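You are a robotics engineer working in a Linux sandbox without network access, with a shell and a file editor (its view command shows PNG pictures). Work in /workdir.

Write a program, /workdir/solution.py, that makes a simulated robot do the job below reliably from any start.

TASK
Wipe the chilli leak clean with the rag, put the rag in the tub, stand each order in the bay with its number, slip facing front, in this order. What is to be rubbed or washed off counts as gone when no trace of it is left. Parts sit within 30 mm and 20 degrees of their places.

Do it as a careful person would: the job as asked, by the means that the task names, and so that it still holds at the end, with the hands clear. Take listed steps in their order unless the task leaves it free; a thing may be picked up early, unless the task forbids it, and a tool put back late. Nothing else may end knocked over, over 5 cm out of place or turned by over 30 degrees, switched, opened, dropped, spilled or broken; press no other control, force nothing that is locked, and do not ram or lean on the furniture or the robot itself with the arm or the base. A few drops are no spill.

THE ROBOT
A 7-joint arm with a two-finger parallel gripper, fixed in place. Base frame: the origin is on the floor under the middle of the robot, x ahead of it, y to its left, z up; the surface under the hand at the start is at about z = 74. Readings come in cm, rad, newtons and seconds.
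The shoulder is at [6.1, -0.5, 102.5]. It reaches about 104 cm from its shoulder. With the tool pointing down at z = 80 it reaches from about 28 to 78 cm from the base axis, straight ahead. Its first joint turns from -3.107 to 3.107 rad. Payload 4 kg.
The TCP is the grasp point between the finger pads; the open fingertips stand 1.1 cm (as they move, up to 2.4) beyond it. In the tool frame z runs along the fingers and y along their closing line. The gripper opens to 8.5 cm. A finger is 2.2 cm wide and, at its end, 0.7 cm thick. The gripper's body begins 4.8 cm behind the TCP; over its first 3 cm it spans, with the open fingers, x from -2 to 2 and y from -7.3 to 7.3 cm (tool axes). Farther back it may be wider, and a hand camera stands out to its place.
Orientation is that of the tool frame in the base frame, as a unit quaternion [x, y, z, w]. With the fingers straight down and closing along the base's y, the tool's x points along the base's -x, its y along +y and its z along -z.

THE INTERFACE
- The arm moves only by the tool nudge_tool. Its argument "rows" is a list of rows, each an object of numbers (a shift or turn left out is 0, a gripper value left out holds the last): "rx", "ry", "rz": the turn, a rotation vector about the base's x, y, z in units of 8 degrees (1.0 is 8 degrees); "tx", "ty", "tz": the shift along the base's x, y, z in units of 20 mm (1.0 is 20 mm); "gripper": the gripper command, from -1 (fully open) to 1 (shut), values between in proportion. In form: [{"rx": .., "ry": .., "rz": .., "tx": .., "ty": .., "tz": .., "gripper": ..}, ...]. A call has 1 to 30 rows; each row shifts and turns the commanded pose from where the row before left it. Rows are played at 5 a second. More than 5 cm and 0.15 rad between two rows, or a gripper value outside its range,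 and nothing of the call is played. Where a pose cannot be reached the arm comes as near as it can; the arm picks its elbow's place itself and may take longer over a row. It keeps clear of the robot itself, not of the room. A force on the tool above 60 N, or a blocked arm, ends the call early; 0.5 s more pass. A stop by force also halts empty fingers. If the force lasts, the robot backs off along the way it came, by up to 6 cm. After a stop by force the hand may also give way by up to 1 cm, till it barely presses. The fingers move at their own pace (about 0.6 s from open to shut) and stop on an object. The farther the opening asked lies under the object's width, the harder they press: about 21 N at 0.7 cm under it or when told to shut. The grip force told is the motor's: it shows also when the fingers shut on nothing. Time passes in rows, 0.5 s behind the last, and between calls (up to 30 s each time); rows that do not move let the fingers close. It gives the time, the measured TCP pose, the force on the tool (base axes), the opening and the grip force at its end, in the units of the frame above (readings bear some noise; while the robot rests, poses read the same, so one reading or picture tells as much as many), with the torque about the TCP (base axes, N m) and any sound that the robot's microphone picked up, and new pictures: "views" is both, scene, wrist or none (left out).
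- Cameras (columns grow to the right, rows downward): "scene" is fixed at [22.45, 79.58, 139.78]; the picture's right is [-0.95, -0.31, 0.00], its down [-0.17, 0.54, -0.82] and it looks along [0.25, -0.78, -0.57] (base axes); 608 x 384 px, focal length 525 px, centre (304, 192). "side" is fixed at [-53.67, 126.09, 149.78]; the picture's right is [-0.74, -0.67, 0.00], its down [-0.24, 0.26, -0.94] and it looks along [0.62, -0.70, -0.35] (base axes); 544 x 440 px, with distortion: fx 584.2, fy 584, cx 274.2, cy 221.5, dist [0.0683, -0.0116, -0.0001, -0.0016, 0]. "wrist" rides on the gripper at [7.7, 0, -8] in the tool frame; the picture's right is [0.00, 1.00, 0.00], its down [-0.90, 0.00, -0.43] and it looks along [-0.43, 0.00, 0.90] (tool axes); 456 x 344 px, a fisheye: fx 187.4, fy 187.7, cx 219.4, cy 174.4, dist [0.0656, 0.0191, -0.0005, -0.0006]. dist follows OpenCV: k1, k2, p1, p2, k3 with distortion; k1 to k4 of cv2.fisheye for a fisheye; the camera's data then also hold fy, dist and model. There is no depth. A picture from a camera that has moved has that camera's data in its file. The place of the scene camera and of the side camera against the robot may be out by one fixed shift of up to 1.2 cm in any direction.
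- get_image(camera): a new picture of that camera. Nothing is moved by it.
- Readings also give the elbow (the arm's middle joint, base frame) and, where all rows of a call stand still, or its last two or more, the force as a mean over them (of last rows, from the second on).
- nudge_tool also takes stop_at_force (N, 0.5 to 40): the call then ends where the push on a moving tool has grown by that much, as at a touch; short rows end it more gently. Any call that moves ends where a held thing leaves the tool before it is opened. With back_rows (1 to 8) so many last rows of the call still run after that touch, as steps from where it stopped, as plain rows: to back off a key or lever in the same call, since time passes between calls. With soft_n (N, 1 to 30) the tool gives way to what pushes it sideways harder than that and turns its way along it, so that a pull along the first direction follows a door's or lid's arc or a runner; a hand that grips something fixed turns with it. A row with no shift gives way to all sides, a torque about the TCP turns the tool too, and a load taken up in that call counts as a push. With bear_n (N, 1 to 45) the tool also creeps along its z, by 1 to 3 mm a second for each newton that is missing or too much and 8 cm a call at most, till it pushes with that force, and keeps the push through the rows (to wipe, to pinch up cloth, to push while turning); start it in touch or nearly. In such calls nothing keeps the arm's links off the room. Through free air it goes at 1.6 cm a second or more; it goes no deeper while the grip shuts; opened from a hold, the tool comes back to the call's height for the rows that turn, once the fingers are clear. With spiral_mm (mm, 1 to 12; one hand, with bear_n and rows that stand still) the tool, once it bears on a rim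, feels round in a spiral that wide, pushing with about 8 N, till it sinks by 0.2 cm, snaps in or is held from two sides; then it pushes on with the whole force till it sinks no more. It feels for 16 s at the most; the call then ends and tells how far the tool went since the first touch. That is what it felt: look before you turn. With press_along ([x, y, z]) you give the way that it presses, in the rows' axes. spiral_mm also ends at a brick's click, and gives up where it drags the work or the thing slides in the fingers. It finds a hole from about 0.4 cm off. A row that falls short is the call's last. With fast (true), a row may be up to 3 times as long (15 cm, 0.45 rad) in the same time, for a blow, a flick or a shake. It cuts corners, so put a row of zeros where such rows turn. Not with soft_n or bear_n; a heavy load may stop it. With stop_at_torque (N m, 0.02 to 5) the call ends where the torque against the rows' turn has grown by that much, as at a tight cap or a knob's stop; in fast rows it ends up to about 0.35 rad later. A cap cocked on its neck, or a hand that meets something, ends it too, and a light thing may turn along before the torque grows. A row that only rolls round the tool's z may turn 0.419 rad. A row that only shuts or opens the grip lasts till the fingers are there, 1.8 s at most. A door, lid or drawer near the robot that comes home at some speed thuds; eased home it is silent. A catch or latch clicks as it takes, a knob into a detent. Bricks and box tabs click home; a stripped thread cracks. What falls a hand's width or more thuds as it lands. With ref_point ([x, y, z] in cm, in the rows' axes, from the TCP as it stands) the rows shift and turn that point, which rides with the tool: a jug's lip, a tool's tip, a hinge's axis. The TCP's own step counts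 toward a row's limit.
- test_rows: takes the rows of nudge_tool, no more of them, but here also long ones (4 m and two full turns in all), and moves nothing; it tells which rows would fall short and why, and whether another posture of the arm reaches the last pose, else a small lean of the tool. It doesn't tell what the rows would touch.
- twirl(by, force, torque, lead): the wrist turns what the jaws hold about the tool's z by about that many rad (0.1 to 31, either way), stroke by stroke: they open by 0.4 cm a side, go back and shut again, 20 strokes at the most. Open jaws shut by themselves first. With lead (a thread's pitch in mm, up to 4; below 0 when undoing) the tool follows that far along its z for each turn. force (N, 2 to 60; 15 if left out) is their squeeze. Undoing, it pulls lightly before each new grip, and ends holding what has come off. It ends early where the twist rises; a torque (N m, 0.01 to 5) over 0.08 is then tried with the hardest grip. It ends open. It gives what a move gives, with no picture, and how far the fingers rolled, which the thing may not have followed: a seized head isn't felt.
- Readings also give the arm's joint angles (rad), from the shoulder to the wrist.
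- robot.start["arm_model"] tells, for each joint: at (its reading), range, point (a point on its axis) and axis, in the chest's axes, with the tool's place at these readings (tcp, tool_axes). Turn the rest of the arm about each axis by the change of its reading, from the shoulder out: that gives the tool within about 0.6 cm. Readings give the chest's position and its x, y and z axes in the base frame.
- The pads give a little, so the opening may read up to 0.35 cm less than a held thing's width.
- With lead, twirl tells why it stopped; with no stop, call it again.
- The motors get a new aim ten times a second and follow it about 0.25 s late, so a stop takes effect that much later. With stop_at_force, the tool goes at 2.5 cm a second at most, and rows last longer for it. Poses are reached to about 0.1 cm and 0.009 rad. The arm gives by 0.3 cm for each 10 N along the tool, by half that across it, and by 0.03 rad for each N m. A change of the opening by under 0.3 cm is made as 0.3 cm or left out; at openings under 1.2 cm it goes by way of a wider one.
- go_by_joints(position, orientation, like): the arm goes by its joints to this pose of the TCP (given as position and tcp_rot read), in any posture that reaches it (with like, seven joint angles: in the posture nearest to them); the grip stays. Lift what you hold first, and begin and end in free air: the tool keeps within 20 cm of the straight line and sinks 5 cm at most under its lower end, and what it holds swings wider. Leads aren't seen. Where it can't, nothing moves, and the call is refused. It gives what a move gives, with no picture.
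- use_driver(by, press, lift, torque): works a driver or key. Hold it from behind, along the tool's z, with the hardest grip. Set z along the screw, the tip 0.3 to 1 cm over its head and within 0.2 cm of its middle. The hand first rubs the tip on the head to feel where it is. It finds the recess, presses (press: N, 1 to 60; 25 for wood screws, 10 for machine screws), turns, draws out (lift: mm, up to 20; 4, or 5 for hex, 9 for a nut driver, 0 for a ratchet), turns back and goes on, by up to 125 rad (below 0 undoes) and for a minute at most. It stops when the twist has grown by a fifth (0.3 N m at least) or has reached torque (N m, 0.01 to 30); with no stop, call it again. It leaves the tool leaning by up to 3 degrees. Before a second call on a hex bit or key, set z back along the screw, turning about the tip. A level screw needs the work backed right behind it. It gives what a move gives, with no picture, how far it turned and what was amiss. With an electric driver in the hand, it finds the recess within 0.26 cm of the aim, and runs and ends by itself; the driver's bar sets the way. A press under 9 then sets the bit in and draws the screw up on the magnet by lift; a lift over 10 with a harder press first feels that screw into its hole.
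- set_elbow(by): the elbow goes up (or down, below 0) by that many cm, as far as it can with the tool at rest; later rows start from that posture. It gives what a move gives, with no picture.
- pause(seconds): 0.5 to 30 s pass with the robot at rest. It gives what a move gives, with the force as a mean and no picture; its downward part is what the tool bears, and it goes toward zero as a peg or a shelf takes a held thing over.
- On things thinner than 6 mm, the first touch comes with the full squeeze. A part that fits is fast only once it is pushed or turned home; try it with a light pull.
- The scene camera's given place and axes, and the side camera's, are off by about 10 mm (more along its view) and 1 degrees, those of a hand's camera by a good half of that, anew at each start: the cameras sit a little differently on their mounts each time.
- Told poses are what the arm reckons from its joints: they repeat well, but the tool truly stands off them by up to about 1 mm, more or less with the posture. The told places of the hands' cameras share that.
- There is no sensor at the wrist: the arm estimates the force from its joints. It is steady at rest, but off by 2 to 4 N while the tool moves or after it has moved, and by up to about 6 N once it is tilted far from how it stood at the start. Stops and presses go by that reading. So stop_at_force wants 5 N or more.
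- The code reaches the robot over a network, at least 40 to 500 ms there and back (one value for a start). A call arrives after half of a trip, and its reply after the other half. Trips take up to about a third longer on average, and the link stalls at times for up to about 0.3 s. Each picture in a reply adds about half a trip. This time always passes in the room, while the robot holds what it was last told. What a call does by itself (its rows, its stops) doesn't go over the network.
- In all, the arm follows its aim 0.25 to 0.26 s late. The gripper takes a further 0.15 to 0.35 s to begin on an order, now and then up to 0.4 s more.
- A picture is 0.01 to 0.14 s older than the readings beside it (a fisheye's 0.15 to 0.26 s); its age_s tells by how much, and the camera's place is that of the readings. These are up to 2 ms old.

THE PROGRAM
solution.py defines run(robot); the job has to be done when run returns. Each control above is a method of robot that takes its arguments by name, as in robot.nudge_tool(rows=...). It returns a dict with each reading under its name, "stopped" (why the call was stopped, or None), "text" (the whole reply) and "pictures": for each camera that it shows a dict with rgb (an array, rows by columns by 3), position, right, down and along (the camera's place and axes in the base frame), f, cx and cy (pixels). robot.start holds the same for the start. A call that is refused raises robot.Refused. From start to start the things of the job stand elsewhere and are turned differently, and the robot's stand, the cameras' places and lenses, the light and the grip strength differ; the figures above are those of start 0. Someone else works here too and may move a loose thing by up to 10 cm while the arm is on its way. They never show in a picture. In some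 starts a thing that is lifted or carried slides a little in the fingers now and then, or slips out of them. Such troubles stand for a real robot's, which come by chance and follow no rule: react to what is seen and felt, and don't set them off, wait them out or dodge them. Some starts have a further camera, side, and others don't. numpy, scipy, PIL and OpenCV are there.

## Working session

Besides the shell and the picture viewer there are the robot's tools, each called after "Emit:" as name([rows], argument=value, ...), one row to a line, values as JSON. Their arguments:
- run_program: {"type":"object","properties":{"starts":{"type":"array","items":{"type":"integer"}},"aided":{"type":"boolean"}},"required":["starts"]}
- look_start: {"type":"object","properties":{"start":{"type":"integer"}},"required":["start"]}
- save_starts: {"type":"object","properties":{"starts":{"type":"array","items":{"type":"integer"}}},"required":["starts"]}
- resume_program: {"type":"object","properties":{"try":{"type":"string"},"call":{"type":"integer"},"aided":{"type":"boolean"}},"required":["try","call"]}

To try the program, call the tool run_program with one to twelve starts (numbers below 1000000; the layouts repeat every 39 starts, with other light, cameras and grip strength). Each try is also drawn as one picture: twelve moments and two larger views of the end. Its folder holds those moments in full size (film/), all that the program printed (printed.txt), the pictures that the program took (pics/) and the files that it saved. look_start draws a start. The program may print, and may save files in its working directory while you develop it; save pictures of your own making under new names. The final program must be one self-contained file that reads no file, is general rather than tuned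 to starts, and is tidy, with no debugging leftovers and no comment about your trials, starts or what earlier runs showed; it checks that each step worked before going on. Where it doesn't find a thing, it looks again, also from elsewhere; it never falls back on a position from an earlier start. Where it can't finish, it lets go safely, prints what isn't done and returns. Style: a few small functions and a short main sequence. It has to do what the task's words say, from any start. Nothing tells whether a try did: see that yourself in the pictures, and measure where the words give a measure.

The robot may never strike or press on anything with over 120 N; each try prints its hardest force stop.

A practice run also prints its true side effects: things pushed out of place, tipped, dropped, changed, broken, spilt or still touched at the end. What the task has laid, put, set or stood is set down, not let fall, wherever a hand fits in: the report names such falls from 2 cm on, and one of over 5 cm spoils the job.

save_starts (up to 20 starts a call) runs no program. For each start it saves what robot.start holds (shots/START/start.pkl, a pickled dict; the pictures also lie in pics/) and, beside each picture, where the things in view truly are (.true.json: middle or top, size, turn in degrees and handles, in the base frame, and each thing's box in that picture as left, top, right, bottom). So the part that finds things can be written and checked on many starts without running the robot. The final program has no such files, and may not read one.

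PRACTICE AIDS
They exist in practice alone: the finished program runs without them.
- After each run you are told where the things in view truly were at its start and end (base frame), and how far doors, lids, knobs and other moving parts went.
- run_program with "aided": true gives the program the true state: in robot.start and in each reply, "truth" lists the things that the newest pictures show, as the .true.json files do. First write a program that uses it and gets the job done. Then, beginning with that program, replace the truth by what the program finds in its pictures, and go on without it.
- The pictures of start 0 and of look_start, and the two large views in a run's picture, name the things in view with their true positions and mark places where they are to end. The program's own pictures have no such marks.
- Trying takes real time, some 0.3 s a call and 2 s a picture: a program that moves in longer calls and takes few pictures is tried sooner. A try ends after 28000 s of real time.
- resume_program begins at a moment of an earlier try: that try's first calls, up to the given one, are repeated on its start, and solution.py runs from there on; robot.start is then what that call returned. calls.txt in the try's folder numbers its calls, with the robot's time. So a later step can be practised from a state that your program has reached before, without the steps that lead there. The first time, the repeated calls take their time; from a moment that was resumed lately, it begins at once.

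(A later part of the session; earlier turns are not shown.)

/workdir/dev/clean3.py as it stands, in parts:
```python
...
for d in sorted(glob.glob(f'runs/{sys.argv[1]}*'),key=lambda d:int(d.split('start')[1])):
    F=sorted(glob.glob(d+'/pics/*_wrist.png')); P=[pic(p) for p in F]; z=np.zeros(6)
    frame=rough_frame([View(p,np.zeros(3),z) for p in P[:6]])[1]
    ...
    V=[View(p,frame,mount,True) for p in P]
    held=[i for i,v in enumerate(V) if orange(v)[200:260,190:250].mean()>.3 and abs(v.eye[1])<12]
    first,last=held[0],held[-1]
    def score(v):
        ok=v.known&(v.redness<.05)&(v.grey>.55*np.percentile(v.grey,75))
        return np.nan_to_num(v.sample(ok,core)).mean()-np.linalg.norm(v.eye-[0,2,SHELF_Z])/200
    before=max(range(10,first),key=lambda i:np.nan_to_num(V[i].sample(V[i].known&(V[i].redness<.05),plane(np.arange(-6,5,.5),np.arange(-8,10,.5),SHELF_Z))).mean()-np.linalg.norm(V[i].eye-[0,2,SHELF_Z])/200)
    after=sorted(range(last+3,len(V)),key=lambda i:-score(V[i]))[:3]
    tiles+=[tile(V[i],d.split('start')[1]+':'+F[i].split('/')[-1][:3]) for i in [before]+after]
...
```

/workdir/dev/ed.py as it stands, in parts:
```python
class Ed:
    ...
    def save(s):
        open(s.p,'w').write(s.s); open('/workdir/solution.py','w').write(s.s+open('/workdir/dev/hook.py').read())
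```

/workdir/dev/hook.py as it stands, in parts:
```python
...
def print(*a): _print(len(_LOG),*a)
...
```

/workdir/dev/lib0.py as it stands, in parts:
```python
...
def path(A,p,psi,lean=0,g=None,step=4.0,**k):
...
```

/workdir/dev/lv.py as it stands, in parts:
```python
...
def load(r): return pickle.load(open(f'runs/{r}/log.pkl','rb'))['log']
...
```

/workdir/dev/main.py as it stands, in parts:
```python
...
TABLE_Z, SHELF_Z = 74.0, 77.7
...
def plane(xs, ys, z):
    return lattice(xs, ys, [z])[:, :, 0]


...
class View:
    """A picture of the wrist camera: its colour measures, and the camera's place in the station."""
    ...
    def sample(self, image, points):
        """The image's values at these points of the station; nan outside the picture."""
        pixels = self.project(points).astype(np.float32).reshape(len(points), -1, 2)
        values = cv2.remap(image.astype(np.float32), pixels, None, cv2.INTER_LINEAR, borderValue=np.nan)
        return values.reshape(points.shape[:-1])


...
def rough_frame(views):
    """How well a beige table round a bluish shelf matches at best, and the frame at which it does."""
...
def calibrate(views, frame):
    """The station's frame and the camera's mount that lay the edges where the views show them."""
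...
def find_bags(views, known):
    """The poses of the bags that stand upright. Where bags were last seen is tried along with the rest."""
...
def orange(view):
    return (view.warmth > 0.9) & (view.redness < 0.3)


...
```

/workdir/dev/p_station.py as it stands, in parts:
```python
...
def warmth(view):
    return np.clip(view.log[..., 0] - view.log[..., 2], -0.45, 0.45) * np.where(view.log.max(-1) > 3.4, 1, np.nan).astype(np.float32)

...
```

```bash
cd /workdir; rm /tmp/o.png; python - <<'E'
s=open('dev/clean3.py').read()
s=s.replace("held=[i for i,v in enumerate(V) if orange(v)[200:260,190:250].mean()>.3 and abs(v.eye[1])<12]","held=[i for i,v in enumerate(V) if (v.warmth[235:275,208:232]>.7).mean()>.6 and (v.warmth[180:200,208:232]>.7).mean()>.6]; print(d,frame.round(1),held)")
s=s.replace("range(last+3,len(V))","range(last+1,len(V))")
open('dev/clean3.py','w').write(s)
E
time python dev/clean3.py 026
```

```text
runs/026_start50001 [71.3  0.2  0.1] [27, 28, 29, 30, 31]
runs/026_start50102 [ 43.1 -36.3 -45.2] [26, 27, 28, 29, 30]
runs/026_start50203 [56.2 15.  -0.1] [40, 41, 42]
runs/026_start50304 [66.3 10.1 -0.1] [26, 27, 28, 29, 30]
runs/026_start50405 [61.4  0.1  0. ] [28, 29]
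runs/026_start50506 [71.2 -5.  -0. ] [26, 27, 28, 29, 30]
runs/026_start50607 [71.3 -5.   0. ] [26, 27, 28, 29, 30]
runs/026_start50708 [71.2  0.1 -0. ] [26, 27, 28, 29, 30]
runs/026_start50809 [66.2 10.  -0.2] [26, 27, 28, 29, 30]
runs/026_start50910 [ 46.9 -39.8 -45. ] []Traceback (most recent call last):
  File "/workdir/dev/clean3.py", line 17, in <module>
    first,last=held[0],held[-1]
               ~~~~^^^
IndexError: list index out of range

real	0m16.654s
user	0m16.180s
sys	0m0.363s
```

View /tmp/o.png

```text
The path /tmp/o.png does not exist. Please provide a valid path.
```

```bash
cd /workdir; python - <<'E'
import re
s=open('dev/clean3.py').read()
a=s.index("    held=["); b=s.index("    def score")
s=s[:a]+"""    E=np.array([v.eye for v in V]); k=[i for i in range(10,len(V)-2) if np.abs(np.diff(E[i:i+3],axis=0)-[0,-9,0]).max()<.8][-1]
    first,last=k-3,k+2
"""+s[b:]
open('dev/clean3.py','w').write(s)
E
time python dev/clean3.py 026
```

```text
real	0m22.728s
user	0m22.163s
sys	0m0.402s
```

View /tmp/o.png

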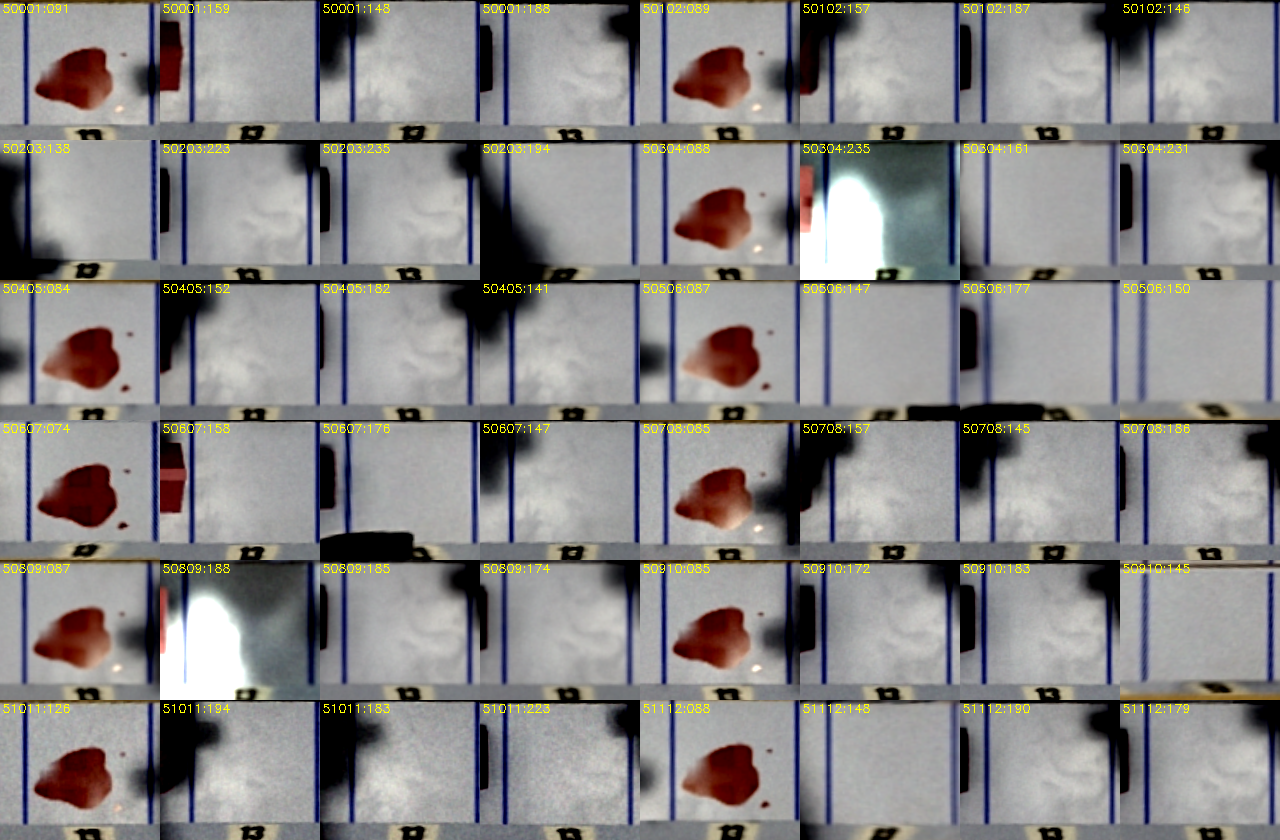

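```bash
cd /workdir; cat > /tmp/sw.py <<'E'
import sys,glob,json; sys.path.insert(0,'dev')
from main import *
from PIL import Image
def pic(p):
    d={k:(np.array(v) if isinstance(v,list) else v) for k,v in json.load(open(p[:-3]+'json')).items()}; d['rgb']=np.array(Image.open(p).convert('RGB')); return d
d='runs/026_start50809'
F=sorted(glob.glob(d+'/pics/*_wrist.png')); P=[pic(p) for p in F]; z=np.zeros(6)
frame=rough_frame([View(p,np.zeros(3),z) for p in P[:6]])[1]
frame,mount=calibrate([View(p,np.array(frame),z) for p in P[2:10]],np.array(frame))
cells=plane(np.arange(6,-7,-.1),np.arange(31,-31,-.1),SHELF_Z); T=[]
for i,p in enumerate(P):
    v=View(p,frame,mount)
    if i>10 and abs(v.eye[0])<6 and v.eye[2]>111:
        im=np.nan_to_num(np.stack([v.sample(p['rgb'][...,c],cells) for c in range(3)],-1)); med=np.percentile(im.reshape(-1,3),80,axis=0)
        im=((im/med-1)*2.5*170+170).clip(0,255).astype(np.uint8).copy(); cv2.putText(im,F[i].split('/')[-1][:3]+' eye y %.0f'%v.eye[1],(2,12),0,.45,(255,255,0),1); T.append(im)
T=T[-12:]
if len(T)%2: T.append(T[0]*0)
Image.fromarray(np.vstack([np.hstack(T[k:k+2]) for k in range(0,len(T),2)])).save('/tmp/o.png')
E
python /tmp/sw.py
```

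```text
(no output)
```

View /tmp/o.png

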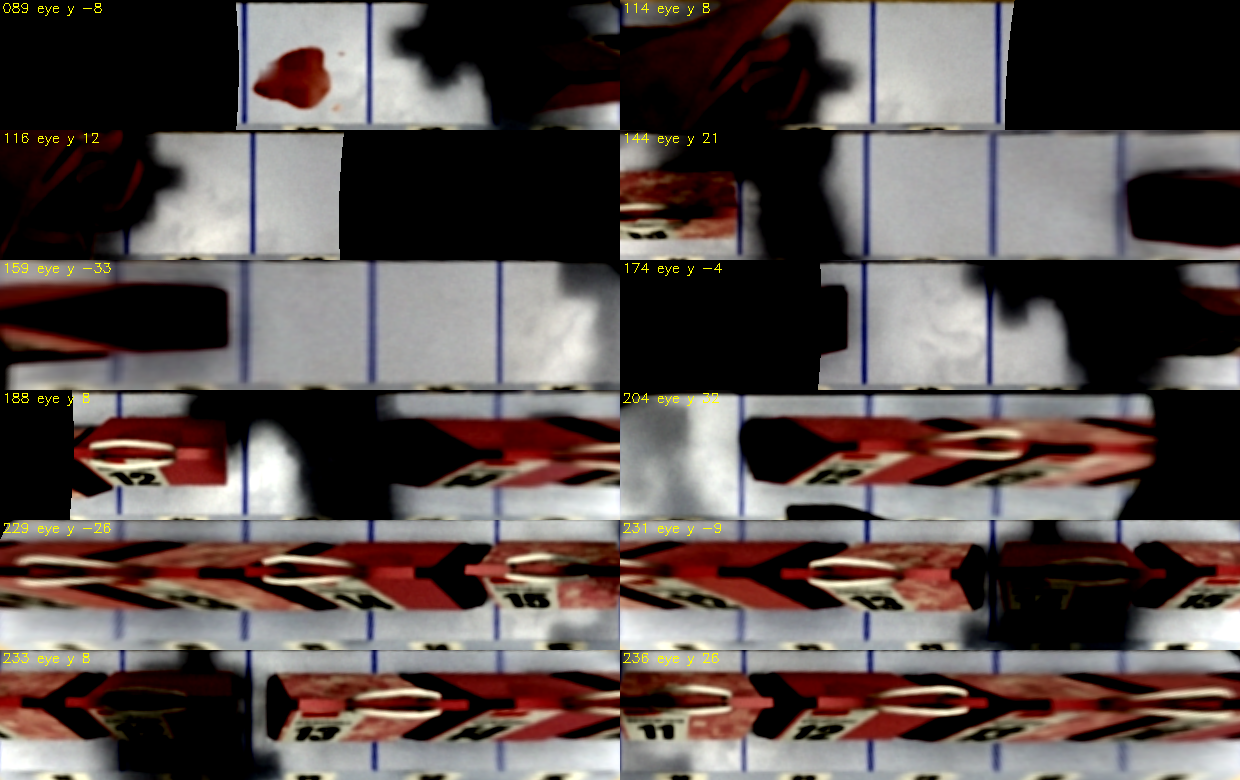

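View /workdir/runs/026_start50304/film.png

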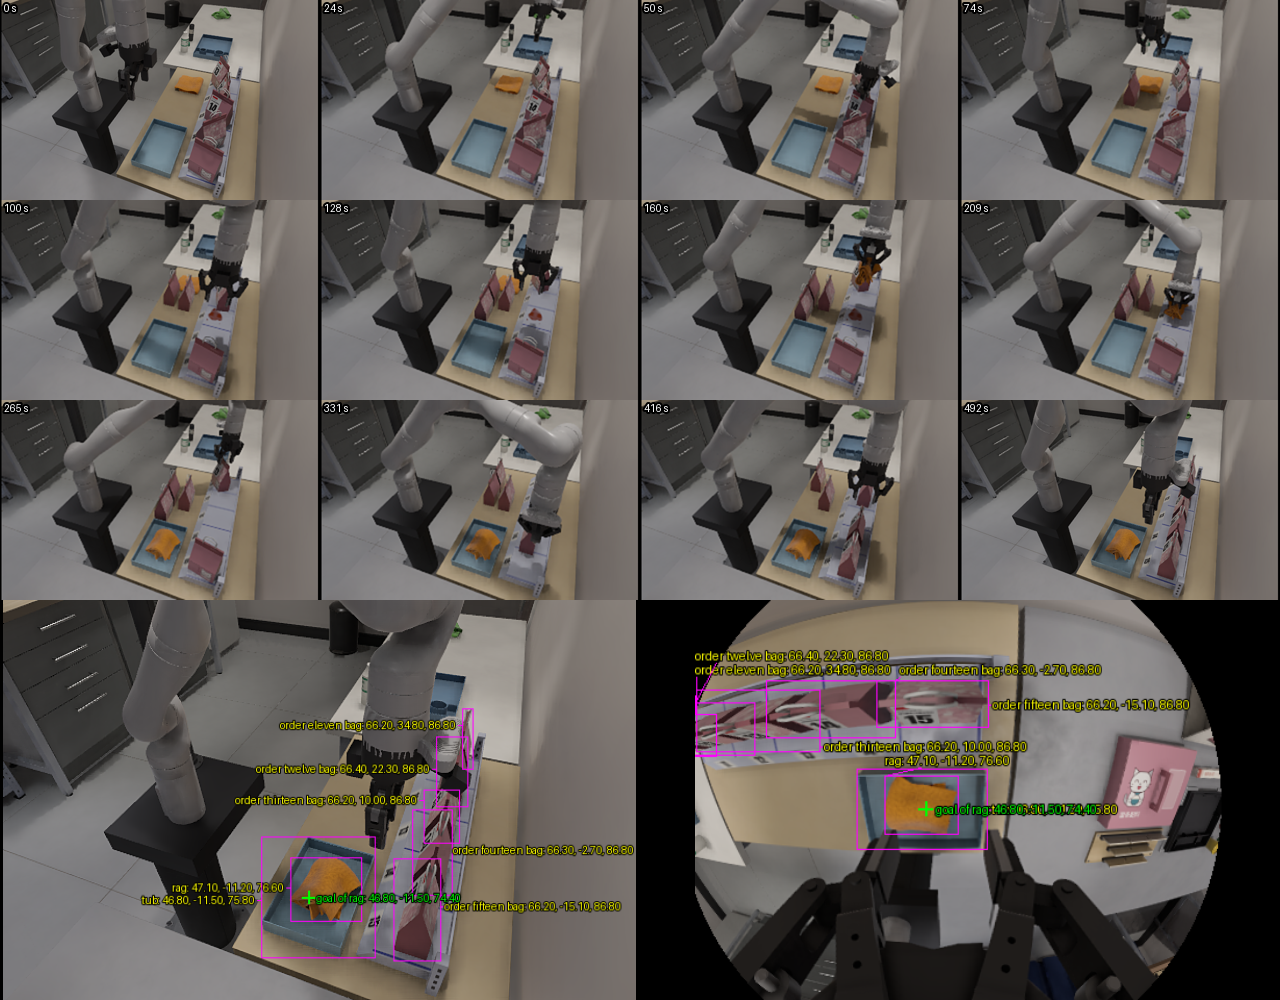

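Emit:
run_program(starts=[60002,60105,60208,60311,60414,60517,60620,60723,60826,60929,61032,61135])

```text
start 60002: the program ran to its end; ended at 419 s after 195 calls; force stops 0; side effects: none; picture: runs/027_start60002/film.png
truly, at the start (base frame, cm): rag middle [42.0, 32.1, 75.2], its own corners [[37.5, 38.6, 74.3], [37.0, 37.5, 74.9], [34.8, 37.0, 74.3], [36.2, 38.1, 75.8]], 31% lying open; chilli leak middle [59.4, 11.2, 77.8], turned -90.0 degrees; tub top [41.8, -11.5, 74.4], turned -90.0 degrees; order eleven bag middle [58.4, -1.5, 86.8], turned -165.0 degrees; order twelve bag middle [62.0, -17.0, 86.8], turned 111.0 degrees; order thirteen bag middle [61.6, 34.3, 86.8], turned -83.0 degrees; order fourteen bag middle [61.0, 10.0, 86.8], turned -93.0 degrees; order fifteen bag middle [60.2, 22.1, 86.8], turned -88.0 degrees; tub middle [41.8, -11.5, 75.8], turned -90.0 degrees; box lid middle [47.7, -62.0, 77.4], turned -90.0 degrees
truly, at the end (base frame, cm): rag middle [41.8, -11.5, 76.7], its own corners [[42.1, -18.0, 74.8], [43.4, -17.6, 75.1], [45.7, -17.3, 74.7], [44.2, -18.5, 76.8]], 21% lying open; chilli leak middle [59.4, 11.2, 77.8], turned -90.0 degrees; tub top [41.8, -11.5, 74.4], turned -90.0 degrees; order eleven bag middle [61.3, 34.6, 86.8], turned -90.0 degrees; order twelve bag middle [61.3, 22.4, 86.8], turned -90.0 degrees; order thirteen bag middle [61.2, 9.9, 86.8], turned -90.0 degrees; order fourteen bag middle [61.3, -2.7, 86.8], turned -90.0 degrees; order fifteen bag middle [61.2, -15.3, 86.8], turned -91.0 degrees

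start 60105: the program ran to its end; ended at 404 s after 195 calls; force stops 0; side effects: none; picture: runs/027_start60105/film.png
truly, at the start (base frame, cm): rag middle [42.0, 22.1, 75.2], its own corners [[37.5, 28.6, 74.3], [37.0, 27.4, 74.9], [34.8, 26.9, 74.3], [36.2, 28.1, 75.8]], 31% lying open; chilli leak middle [59.4, 1.2, 77.8], turned -90.0 degrees; tub top [41.8, -21.5, 74.4], turned -90.0 degrees; order eleven bag middle [60.0, -12.7, 86.8], turned -90.0 degrees; order twelve bag middle [60.2, -25.1, 86.8], turned -95.0 degrees; order thirteen bag middle [61.0, 25.0, 86.8], turned -87.0 degrees; order fourteen bag middle [60.4, -0.5, 86.8], turned -98.0 degrees; order fifteen bag middle [59.1, 13.1, 86.8], turned 166.0 degrees
truly, at the end (base frame, cm): rag middle [42.3, -21.2, 76.9], its own corners [[43.1, -27.2, 74.7], [44.0, -26.2, 74.7], [46.7, -25.9, 74.7], [45.5, -28.1, 76.7]], 21% lying open; chilli leak middle [59.4, 1.2, 77.8], turned -90.0 degrees; tub top [41.8, -21.5, 74.4], turned -90.0 degrees; order eleven bag middle [61.0, 24.9, 86.8], turned -90.0 degrees; order twelve bag middle [61.2, 12.6, 86.8], turned -90.0 degrees; order thirteen bag middle [61.2, -0.2, 86.8], turned -91.0 degrees; order fourteen bag middle [61.2, -12.8, 86.8], turned -90.0 degrees; order fifteen bag middle [61.3, -25.2, 86.8], turned -90.0 degrees

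start 60208: the program ran to its end; ended at 400 s after 196 calls; force stops 0; side effects: none; picture: runs/027_start60208/film.png
truly, at the start (base frame, cm): rag middle [47.0, 32.1, 75.2], its own corners [[42.5, 38.6, 74.3], [42.0, 37.5, 74.9], [39.8, 37.0, 74.3], [41.2, 38.1, 75.8]], 31% lying open; chilli leak middle [64.4, 11.2, 77.8], turned -90.0 degrees; tub top [46.8, -11.5, 74.4], turned -90.0 degrees; order eleven bag middle [65.3, -2.9, 86.8], turned -90.0 degrees; order twelve bag middle [65.1, -14.3, 86.8], turned 96.0 degrees; order thirteen bag middle [65.2, 34.2, 86.8], turned -89.0 degrees; order fourteen bag middle [66.8, 9.6, 86.8], turned -97.0 degrees; order fifteen bag middle [66.1, 21.7, 86.8], turned -78.0 degrees; tub middle [46.8, -11.5, 75.8], turned -90.0 degrees
truly, at the end (base frame, cm): rag middle [47.3, -11.3, 76.6], its own corners [[48.5, -18.1, 75.2], [49.7, -17.1, 74.7], [52.4, -16.4, 74.7], [50.3, -18.1, 75.5]], 22% lying open; chilli leak middle [64.4, 11.2, 77.8], turned -90.0 degrees; tub top [46.8, -11.5, 74.4], turned -90.0 degrees; order eleven bag middle [66.3, 35.0, 86.8], turned -90.0 degrees; order twelve bag middle [66.2, 22.7, 86.8], turned -90.0 degrees; order thirteen bag middle [66.2, 9.9, 86.8], turned -90.0 degrees; order fourteen bag middle [66.3, -2.8, 86.8], turned -90.0 degrees; order fifteen bag middle [66.4, -15.0, 86.8], turned -90.0 degrees

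start 60311: the program ran to its end; ended at 409 s after 194 calls; force stops 0; side effects: none; picture: runs/027_start60311/film.png
truly, at the start (base frame, cm): rag middle [42.0, 22.1, 75.2], its own corners [[37.5, 28.6, 74.3], [37.0, 27.4, 74.9], [34.8, 26.9, 74.3], [36.2, 28.1, 75.8]], 31% lying open; chilli leak middle [59.4, 1.2, 77.8], turned -90.0 degrees; tub top [41.8, -21.5, 74.4], turned -90.0 degrees; order eleven bag middle [61.1, -13.1, 86.8], turned -95.0 degrees; order twelve bag middle [59.4, -24.2, 86.8], turned 6.0 degrees; order thirteen bag middle [61.8, 24.9, 86.8], turned -89.0 degrees; order fourteen bag middle [58.3, -0.1, 86.8], turned -32.0 degrees; order fifteen bag middle [61.1, 11.9, 86.8], turned -85.0 degrees; tub middle [41.8, -21.5, 75.8], turned -90.0 degrees
truly, at the end (base frame, cm): rag middle [42.3, -21.4, 76.7], its own corners [[42.2, -28.4, 75.6], [43.5, -27.5, 74.7], [46.1, -27.2, 74.7], [45.1, -28.5, 76.8]], 22% lying open; tub top [41.8, -21.5, 74.4], turned -90.0 degrees; order eleven bag middle [61.1, 25.0, 86.8], turned -90.0 degrees; order twelve bag middle [61.7, 13.3, 86.8], turned -93.0 degrees; order thirteen bag middle [61.3, -0.2, 86.8], turned -90.0 degrees; order fourteen bag middle [61.3, -11.8, 86.8], turned -89.0 degrees; order fifteen bag middle [61.4, -24.4, 86.8], turned -89.0 degrees

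start 60414: the program ran to its end; ended at 409 s after 201 calls; force stops 0; side effects: none; picture: runs/027_start60414/film.png
truly, at the start (base frame, cm): rag middle [52.0, 22.1, 75.2], its own corners [[47.5, 28.6, 74.3], [47.0, 27.4, 74.9], [44.8, 26.9, 74.3], [46.2, 28.1, 75.8]], 31% lying open; chilli leak middle [69.4, 1.2, 77.8], turned -90.0 degrees; tub top [51.8, -21.5, 74.4], turned -90.0 degrees; order eleven bag middle [68.9, -13.2, 86.8], turned 154.0 degrees; order twelve bag middle [71.0, -25.0, 86.8], turned -95.0 degrees; order thirteen bag middle [71.0, 25.9, 86.8], turned 101.0 degrees; order fourteen bag middle [70.2, -1.1, 86.8], turned 58.0 degrees; order fifteen bag middle [71.0, 12.5, 86.8], turned -85.0 degrees
truly, at the end (base frame, cm): rag middle [52.4, -21.3, 76.7], its own corners [[53.2, -26.9, 74.7], [53.8, -26.7, 74.7], [56.3, -26.6, 74.7], [54.7, -28.3, 76.2]], 20% lying open; chilli leak middle [69.4, 1.2, 77.8], turned -90.0 degrees; tub top [51.8, -21.5, 74.4], turned -90.0 degrees; order eleven bag middle [71.0, 25.1, 86.8], turned -90.0 degrees; order twelve bag middle [71.2, 12.5, 86.8], turned -90.0 degrees; order thirteen bag middle [71.2, 0.5, 86.8], turned -90.0 degrees; order fourteen bag middle [71.2, -12.2, 86.8], turned -90.0 degrees; order fifteen bag middle [71.2, -25.0, 86.8], turned -90.0 degrees

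start 60517: the program ran to its end; ended at 429 s after 226 calls; force stops 0; side effects: none; picture: runs/027_start60517/film.png
truly, at the start (base frame, cm): rag middle [42.0, 37.1, 75.2], its own corners [[37.5, 43.6, 74.3], [37.0, 42.4, 74.9], [34.8, 41.9, 74.3], [36.2, 43.1, 75.8]], 31% lying open; chilli leak middle [59.4, 16.2, 77.8], turned -90.0 degrees; tub top [41.8, -6.5, 74.4], turned -90.0 degrees; order eleven bag middle [61.6, 1.6, 86.8], turned -91.0 degrees; order twelve bag middle [59.2, -10.8, 86.8], turned 171.0 degrees; order thirteen bag middle [63.2, 40.9, 86.8], turned -90.0 degrees; order fourteen bag middle [61.0, 15.0, 86.8], turned -93.0 degrees; order fifteen bag middle [59.9, 26.4, 86.8], turned -86.0 degrees
truly, at the end (base frame, cm): rag middle [42.3, -6.2, 76.6], its own corners [[42.8, -12.9, 75.0], [44.4, -12.2, 75.1], [47.0, -11.5, 74.7], [45.0, -12.8, 76.0]], 22% lying open; chilli leak middle [59.4, 16.2, 77.8], turned -90.0 degrees; tub top [41.8, -6.5, 74.4], turned -90.0 degrees; order eleven bag middle [61.1, 40.0, 86.8], turned -90.0 degrees; order twelve bag middle [61.2, 27.4, 86.8], turned -90.0 degrees; order thirteen bag middle [61.2, 14.9, 86.8], turned -90.0 degrees; order fourteen bag middle [61.1, 2.4, 86.8], turned -90.0 degrees; order fifteen bag middle [61.2, -9.9, 86.8], turned -90.0 degrees; tub middle [41.8, -6.5, 75.8], turned -90.0 degrees
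Looking again: order 12 is not where it should be

start 60620: the program ran to its end; ended at 594 s after 240 calls; force stops 0; side effects: none; picture: runs/027_start60620/film.png
truly, at the start (base frame, cm): rag middle [47.0, 32.1, 75.2], its own corners [[42.5, 38.6, 74.3], [42.0, 37.4, 74.9], [39.8, 36.9, 74.3], [41.2, 38.1, 75.8]], 31% lying open; chilli leak middle [64.4, 11.2, 77.8], turned -90.0 degrees; tub top [46.8, -11.5, 74.4], turned -90.0 degrees; order eleven bag middle [65.6, -6.6, 86.8], turned -84.0 degrees; order twelve bag middle [66.5, -19.1, 86.8], turned -82.0 degrees; order thirteen bag middle [66.7, 34.3, 86.8], turned -90.0 degrees; order fourteen bag middle [66.5, 9.0, 86.8], turned -94.0 degrees; order fifteen bag middle [65.2, 22.5, 86.8], turned -88.0 degrees; tub middle [46.8, -11.5, 75.8], turned -90.0 degrees
truly, at the end (base frame, cm): rag middle [46.4, -11.2, 77.1], its own corners [[48.3, -16.8, 74.7], [48.8, -17.0, 75.2], [51.1, -16.2, 74.7], [50.0, -17.8, 77.9]], 22% lying open; chilli leak middle [64.4, 11.2, 77.8], turned -90.0 degrees; tub top [46.8, -11.5, 74.4], turned -90.0 degrees; order eleven bag middle [66.3, 35.0, 86.8], turned -90.0 degrees; order twelve bag middle [66.2, 22.2, 86.8], turned -90.0 degrees; order thirteen bag middle [66.4, 10.1, 86.8], turned -90.0 degrees; order fourteen bag middle [66.2, -2.6, 86.8], turned -90.0 degrees; order fifteen bag middle [66.2, -15.0, 86.8], turned -90.0 degrees; tub middle [46.8, -11.5, 75.8], turned -90.0 degrees
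Looking again: order 11 is not where it should be

start 60723: the program ran to its end; ended at 430 s after 209 calls; force stops 0; side effects: none; picture: runs/027_start60723/film.png
truly, at the start (base frame, cm): rag middle [42.0, 32.1, 75.2], its own corners [[37.5, 38.6, 74.3], [37.0, 37.5, 74.9], [34.8, 37.0, 74.3], [36.2, 38.1, 75.8]], 31% lying open; chilli leak middle [59.4, 11.2, 77.8], turned -90.0 degrees; tub top [41.8, -11.5, 74.4], turned -90.0 degrees; order eleven bag middle [60.9, -4.4, 86.8], turned -86.0 degrees; order twelve bag middle [59.5, -16.6, 86.8], turned -27.0 degrees; order thirteen bag middle [61.8, 32.5, 86.8], turned -89.0 degrees; order fourteen bag middle [59.5, 7.6, 86.8], turned -169.0 degrees; order fifteen bag middle [60.4, 18.1, 86.8], turned -87.0 degrees
truly, at the end (base frame, cm): rag middle [42.1, -11.7, 76.7], its own corners [[41.3, -18.5, 75.5], [43.4, -18.0, 74.7], [45.9, -17.5, 74.7], [44.3, -18.8, 76.2]], 21% lying open; chilli leak middle [59.4, 11.2, 77.8], turned -90.0 degrees; tub top [41.8, -11.5, 74.4], turned -90.0 degrees; order eleven bag middle [61.1, 35.1, 86.8], turned -90.0 degrees; order twelve bag middle [61.2, 23.1, 86.8], turned -90.0 degrees; order thirteen bag middle [61.2, 9.9, 86.8], turned -90.0 degrees; order fourteen bag middle [61.3, -2.7, 86.8], turned -90.0 degrees; order fifteen bag middle [61.2, -15.3, 86.8], turned -90.0 degrees

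start 60826: the program ran to its end; ended at 425 s after 204 calls; force stops 0; side effects: none; picture: runs/027_start60826/film.png
truly, at the start (base frame, cm): rag middle [47.0, 22.1, 75.2], its own corners [[42.5, 28.6, 74.3], [42.0, 27.5, 74.9], [39.8, 27.0, 74.3], [41.2, 28.1, 75.8]], 31% lying open; chilli leak middle [64.4, 1.2, 77.8], turned -90.0 degrees; tub top [46.8, -21.5, 74.4], turned -90.0 degrees; order eleven bag middle [64.8, -14.6, 86.8], turned -85.0 degrees; order twelve bag middle [67.2, -26.6, 86.8], turned 72.0 degrees; order thirteen bag middle [64.8, 26.7, 86.8], turned 57.0 degrees; order fourteen bag middle [65.1, 2.0, 86.8], turned -89.0 degrees; order fifteen bag middle [65.2, 14.3, 86.8], turned -82.0 degrees; cleaner bottle middle [33.5, 58.0, 81.0], turned 0.0 degrees
truly, at the end (base frame, cm): rag middle [47.4, -21.8, 76.7], its own corners [[47.6, -28.8, 75.2], [49.2, -27.8, 74.8], [51.6, -26.9, 74.7], [50.4, -28.4, 76.6]], 22% lying open; chilli leak middle [64.4, 1.2, 77.8], turned -90.0 degrees; tub top [46.8, -21.5, 74.4], turned -90.0 degrees; order eleven bag middle [66.1, 24.9, 86.8], turned -90.0 degrees; order twelve bag middle [66.2, 13.1, 86.8], turned -90.0 degrees; order thirteen bag middle [66.2, 0.7, 86.8], turned -90.0 degrees; order fourteen bag middle [66.2, -12.5, 86.8], turned -90.0 degrees; order fifteen bag middle [66.1, -25.0, 86.8], turned -90.0 degrees

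start 60929: the program ran to its end; ended at 461 s after 195 calls; force stops 0; side effects: none; picture: runs/027_start60929/film.png
truly, at the start (base frame, cm): rag middle [48.8, -3.5, 75.2], its own corners [[50.2, 4.3, 74.3], [49.1, 3.8, 74.9], [47.2, 5.0, 74.3], [49.0, 4.9, 75.8]], 31% lying open; chilli leak middle [46.4, -30.6, 77.8], turned -135.0 degrees; tub top [17.9, -34.2, 74.4], turned -135.0 degrees; order eleven bag middle [38.4, -41.8, 86.8], turned -136.0 degrees; order twelve bag middle [29.6, -50.0, 86.8], turned -142.0 degrees; order thirteen bag middle [64.5, -11.3, 86.8], turned -34.0 degrees; order fourteen bag middle [47.4, -33.5, 86.8], turned -139.0 degrees; order fifteen bag middle [55.8, -24.0, 86.8], turned -125.0 degrees; cleaner bottle middle [64.7, 31.5, 81.0], turned -45.0 degrees
truly, at the end (base frame, cm): rag middle [18.2, -34.4, 76.5], its own corners [[13.3, -39.0, 74.9], [15.3, -40.2, 74.9], [17.6, -41.5, 74.7], [15.1, -41.3, 76.9]], 22% lying open; chilli leak middle [46.4, -30.6, 77.8], turned -135.0 degrees; tub top [17.9, -34.2, 74.4], turned -135.0 degrees; order eleven bag middle [64.5, -15.1, 86.8], turned -135.0 degrees; order twelve bag middle [55.6, -23.9, 86.8], turned -135.0 degrees; order thirteen bag middle [47.1, -32.4, 86.8], turned -135.0 degrees; order fourteen bag middle [37.8, -41.6, 86.8], turned -135.0 degrees; order fifteen bag middle [29.0, -50.3, 86.8], turned -135.0 degrees

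start 61032: the program ran to its end; ended at 441 s after 196 calls; force stops 0; side effects: none; picture: runs/027_start61032/film.png
truly, at the start (base frame, cm): rag middle [42.0, 32.1, 75.2], its own corners [[37.5, 38.6, 74.3], [37.0, 37.5, 74.9], [34.8, 37.0, 74.3], [36.2, 38.1, 75.8]], 31% lying open; chilli leak middle [59.4, 11.2, 77.8], turned -90.0 degrees; tub top [41.8, -11.5, 74.4], turned -90.0 degrees; order eleven bag middle [61.3, -2.7, 86.8], turned -90.0 degrees; order twelve bag middle [61.0, -15.0, 86.8], turned -95.0 degrees; order thirteen bag middle [57.0, 35.7, 86.8], turned 92.0 degrees; order fourteen bag middle [61.6, 10.0, 86.8], turned -90.0 degrees; order fifteen bag middle [62.0, 23.1, 86.8], turned -84.0 degrees; tub middle [41.8, -11.5, 75.8], turned -90.0 degrees
truly, at the end (base frame, cm): rag middle [41.4, -11.5, 76.8], its own corners [[42.3, -17.8, 74.8], [43.2, -17.8, 75.3], [45.0, -17.2, 74.7], [43.4, -18.6, 77.0]], 21% lying open; chilli leak middle [59.4, 11.2, 77.8], turned -90.0 degrees; tub top [41.8, -11.5, 74.4], turned -90.0 degrees; order eleven bag middle [61.3, 35.0, 86.8], turned -90.0 degrees; order twelve bag middle [61.2, 22.4, 86.8], turned -90.0 degrees; order thirteen bag middle [61.3, 10.1, 86.8], turned -90.0 degrees; order fourteen bag middle [61.3, -2.6, 86.8], turned -90.0 degrees; order fifteen bag middle [61.3, -15.1, 86.8], turned -90.0 degrees

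start 61135: the program ran to its end; ended at 415 s after 196 calls; force stops 0; side effects: none; picture: runs/027_start61135/film.png
truly, at the start (base frame, cm): rag middle [42.0, 27.1, 75.2], its own corners [[37.5, 33.6, 74.3], [37.0, 32.4, 74.9], [34.8, 31.9, 74.3], [36.2, 33.1, 75.8]], 31% lying open; chilli leak middle [59.4, 6.2, 77.8], turned -90.0 degrees; tub top [41.8, -16.5, 74.4], turned -90.0 degrees; order eleven bag middle [60.8, -6.6, 86.8], turned -81.0 degrees; order twelve bag middle [61.0, -21.6, 86.8], turned 82.0 degrees; order thirteen bag middle [58.7, 28.6, 86.8], turned 24.0 degrees; order fourteen bag middle [61.0, 5.0, 86.8], turned -93.0 degrees; order fifteen bag middle [59.4, 16.2, 86.8], turned 24.0 degrees
truly, at the end (base frame, cm): rag middle [42.3, -16.0, 76.7], its own corners [[42.7, -21.0, 74.7], [43.2, -20.9, 74.7], [45.9, -21.2, 74.7], [45.2, -22.9, 76.0]], 20% lying open; chilli leak middle [59.4, 6.2, 77.8], turned -90.0 degrees; tub top [41.8, -16.5, 74.4], turned -90.0 degrees; order eleven bag middle [61.2, 29.9, 86.8], turned -90.0 degrees; order twelve bag middle [61.2, 17.8, 86.8], turned -90.0 degrees; order thirteen bag middle [61.1, 5.4, 86.8], turned -90.0 degrees; order fourteen bag middle [61.3, -7.7, 86.8], turned -90.0 degrees; order fifteen bag middle [61.2, -19.6, 86.8], turned -90.0 degrees
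```

```bash
cd /workdir; rm -f /tmp/o.png; python dev/clean3.py 027; for d in runs/026_* runs/027_*; do cmp -s $d/solution.py solution.py || echo "differs $d"; done; cmp solution.py dev/main.py && echo "solution.py is the clean file"; grep -H . runs/026_*/printed.txt runs/027_*/printed.txt | cut -c1-170; tail -22 solution.py
```

```text
solution.py is the clean file
runs/026_start50203/printed.txt:Looking again: order 11 is not where it should be
runs/026_start50304/printed.txt:Looking again: stopped in row 24: the held thing left the tool; the commanded pose is now the measured one
runs/026_start50506/printed.txt:Looking again: order 11 is not where it should be
runs/026_start51011/printed.txt:Looking again: order 11 is not where it should be
runs/027_start60517/printed.txt:Looking again: order 12 is not where it should be
runs/027_start60620/printed.txt:Looking again: order 11 is not where it should be
    arm.grip(AJAR)
    arm.rise(HIGH_Z)


def run(robot):
    station = Station(Arm(robot))
    for _ in range(ROUNDS):
        try:
            if not station.arm.frame.any():
                station.locate()
            station.survey()
            if not station.to_do():
                return
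            if not station.wiped:
                wipe_leak(station)
            if station.arm.holding or not station.rag_in_tub():
                stow_rag(station)
            sort_bags(station)
        except (Upset, robot.Refused) as upset:
            print(f'Looking again: {upset}')
            let_go(station)
    print('Not done:', ', '.join(station.to_do()) or 'the last check')
```

View /tmp/o.png

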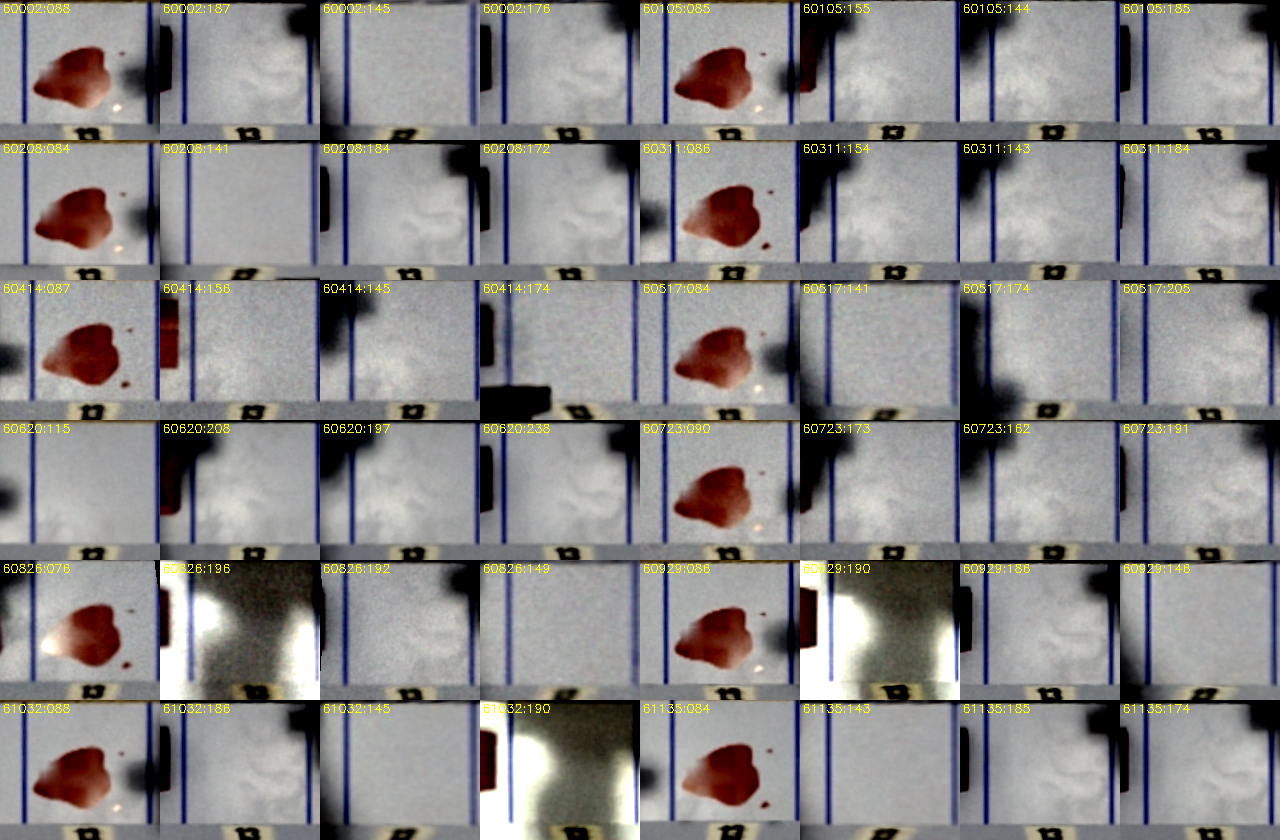

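```bash
cd /workdir; cat > /tmp/w.py <<'E'
import sys,glob,json; sys.path.insert(0,'dev')
from main import *
from PIL import Image
np.set_printoptions(precision=1,suppress=True,linewidth=200)
def pic(p):
    d={k:(np.array(v) if isinstance(v,list) else v) for k,v in json.load(open(p[:-3]+'json')).items()}; d['rgb']=np.array(Image.open(p).convert('RGB')); return d
T=[]
for d in ['026_start50203','027_start60620','026_start51011','026_start50506','027_start60517','026_start50304']:
    F=sorted(glob.glob(f'runs/{d}/pics/*_wrist.png')); P=[pic(p) for p in F]; z=np.zeros(6)
    frame=rough_frame([View(p,np.zeros(3),z) for p in P[:6]])[1]
    frame,mount=calibrate([View(p,np.array(frame),z) for p in P[2:10]],np.array(frame))
    V=[View(p,frame,mount) for p in P]
    S=[i for i,v in enumerate(V) if i>10 and v.eye[2]>118]
    k=S[0]; print(d,'surveys at',[F[i].split('/')[-1][:3] for i in S],'last looks',[(F[i].split('/')[-1][:3],V[i].eye.round(0).tolist()) for i in range(k-3,k)])
    print('   bags then',sorted([b.round(1).tolist() for b in find_bags(V[k:k+8],[])],key=lambda b:(b[0]>-10,b[1])))
    im=P[k-1]['rgb'].copy(); cv2.putText(im,d[-5:]+':'+F[k-1].split('/')[-1][:3],(2,14),0,.5,(255,255,0),1); T.append(im)
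Image.fromarray(np.vstack([np.hstack(T[:3]),np.hstack(T[3:])])).save('/tmp/o.png')
E
python /tmp/w.py
```

```text
026_start50203 surveys at ['124', '267'] last looks [('110', [-4.0, 7.0, 111.0]), ('112', [-1.0, 11.0, 111.0]), ('120', [-20.0, 30.0, 111.0])]
   bags then [[-25.2, -3.9, 4.2], [-16.9, 6.4, 2.8], [-25.0, 7.8, 0.4], [0.2, -25.4, -4.4], [-0.9, 22.7, -77.6]]
027_start60620 surveys at ['130', '269'] last looks [('115', [-5.0, 7.0, 112.0]), ('117', [-3.0, 11.0, 112.0]), ('125', [-19.0, 31.0, 112.0])]
   bags then [[-25.4, -4.6, 3.5], [-17.2, 6.3, 0.6], [-25.3, 7.3, 1.7], [0.7, -29.6, 9.6], [0.8, 24.1, 1.3]]
026_start51011 surveys at ['067', '256'] last looks [('048', [-18.0, 16.0, 112.0]), ('050', [-0.0, -4.0, 109.0]), ('061', [-18.0, 16.0, 109.0])]
   bags then [[-25.0, 7.6, 0.3], [-17.0, 8.8, 0.3], [0.7, -26.4, 11.9], [-0.9, 11.6, 5.1], [-0.2, 23.1, -3.3]]
026_start50506 surveys at ['223'] last looks [('207', [-1.0, 33.0, 113.0]), ('209', [-18.0, 16.0, 110.0]), ('217', [-1.0, 33.0, 110.0])]
   bags then [[0.4, -25.6, 0.9], [0.4, -13.2, 0.7], [0.3, -0.8, 0.9], [0.3, 11.9, 0.5], [-0.8, 25.4, 3.5]]
027_start60517 surveys at ['158', '250'] last looks [('141', [0.0, 21.0, 113.0]), ('144', [7.0, -27.0, 110.0]), ('153', [-0.0, 21.0, 110.0])]
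   bags then [[-17.0, 7.8, 0.7], [-25.0, 8.7, 1.7], [0.1, 13.9, 0.6], [2.5, 25.8, 0.3]]
026_start50304 surveys at ['188', '263'] last looks [('172', [0.0, 21.0, 110.0]), ('176', [-1.0, -33.0, 113.0]), ('178', [-26.0, -12.0, 110.0])]
   bags then [[-17.2, 7.1, 2.5], [-25.2, 8.2, 8.6], [-25.0, 15.2, 1.6], [-1.7, -15.9, 1.8], [0.5, 12.1, 0.1]]
```

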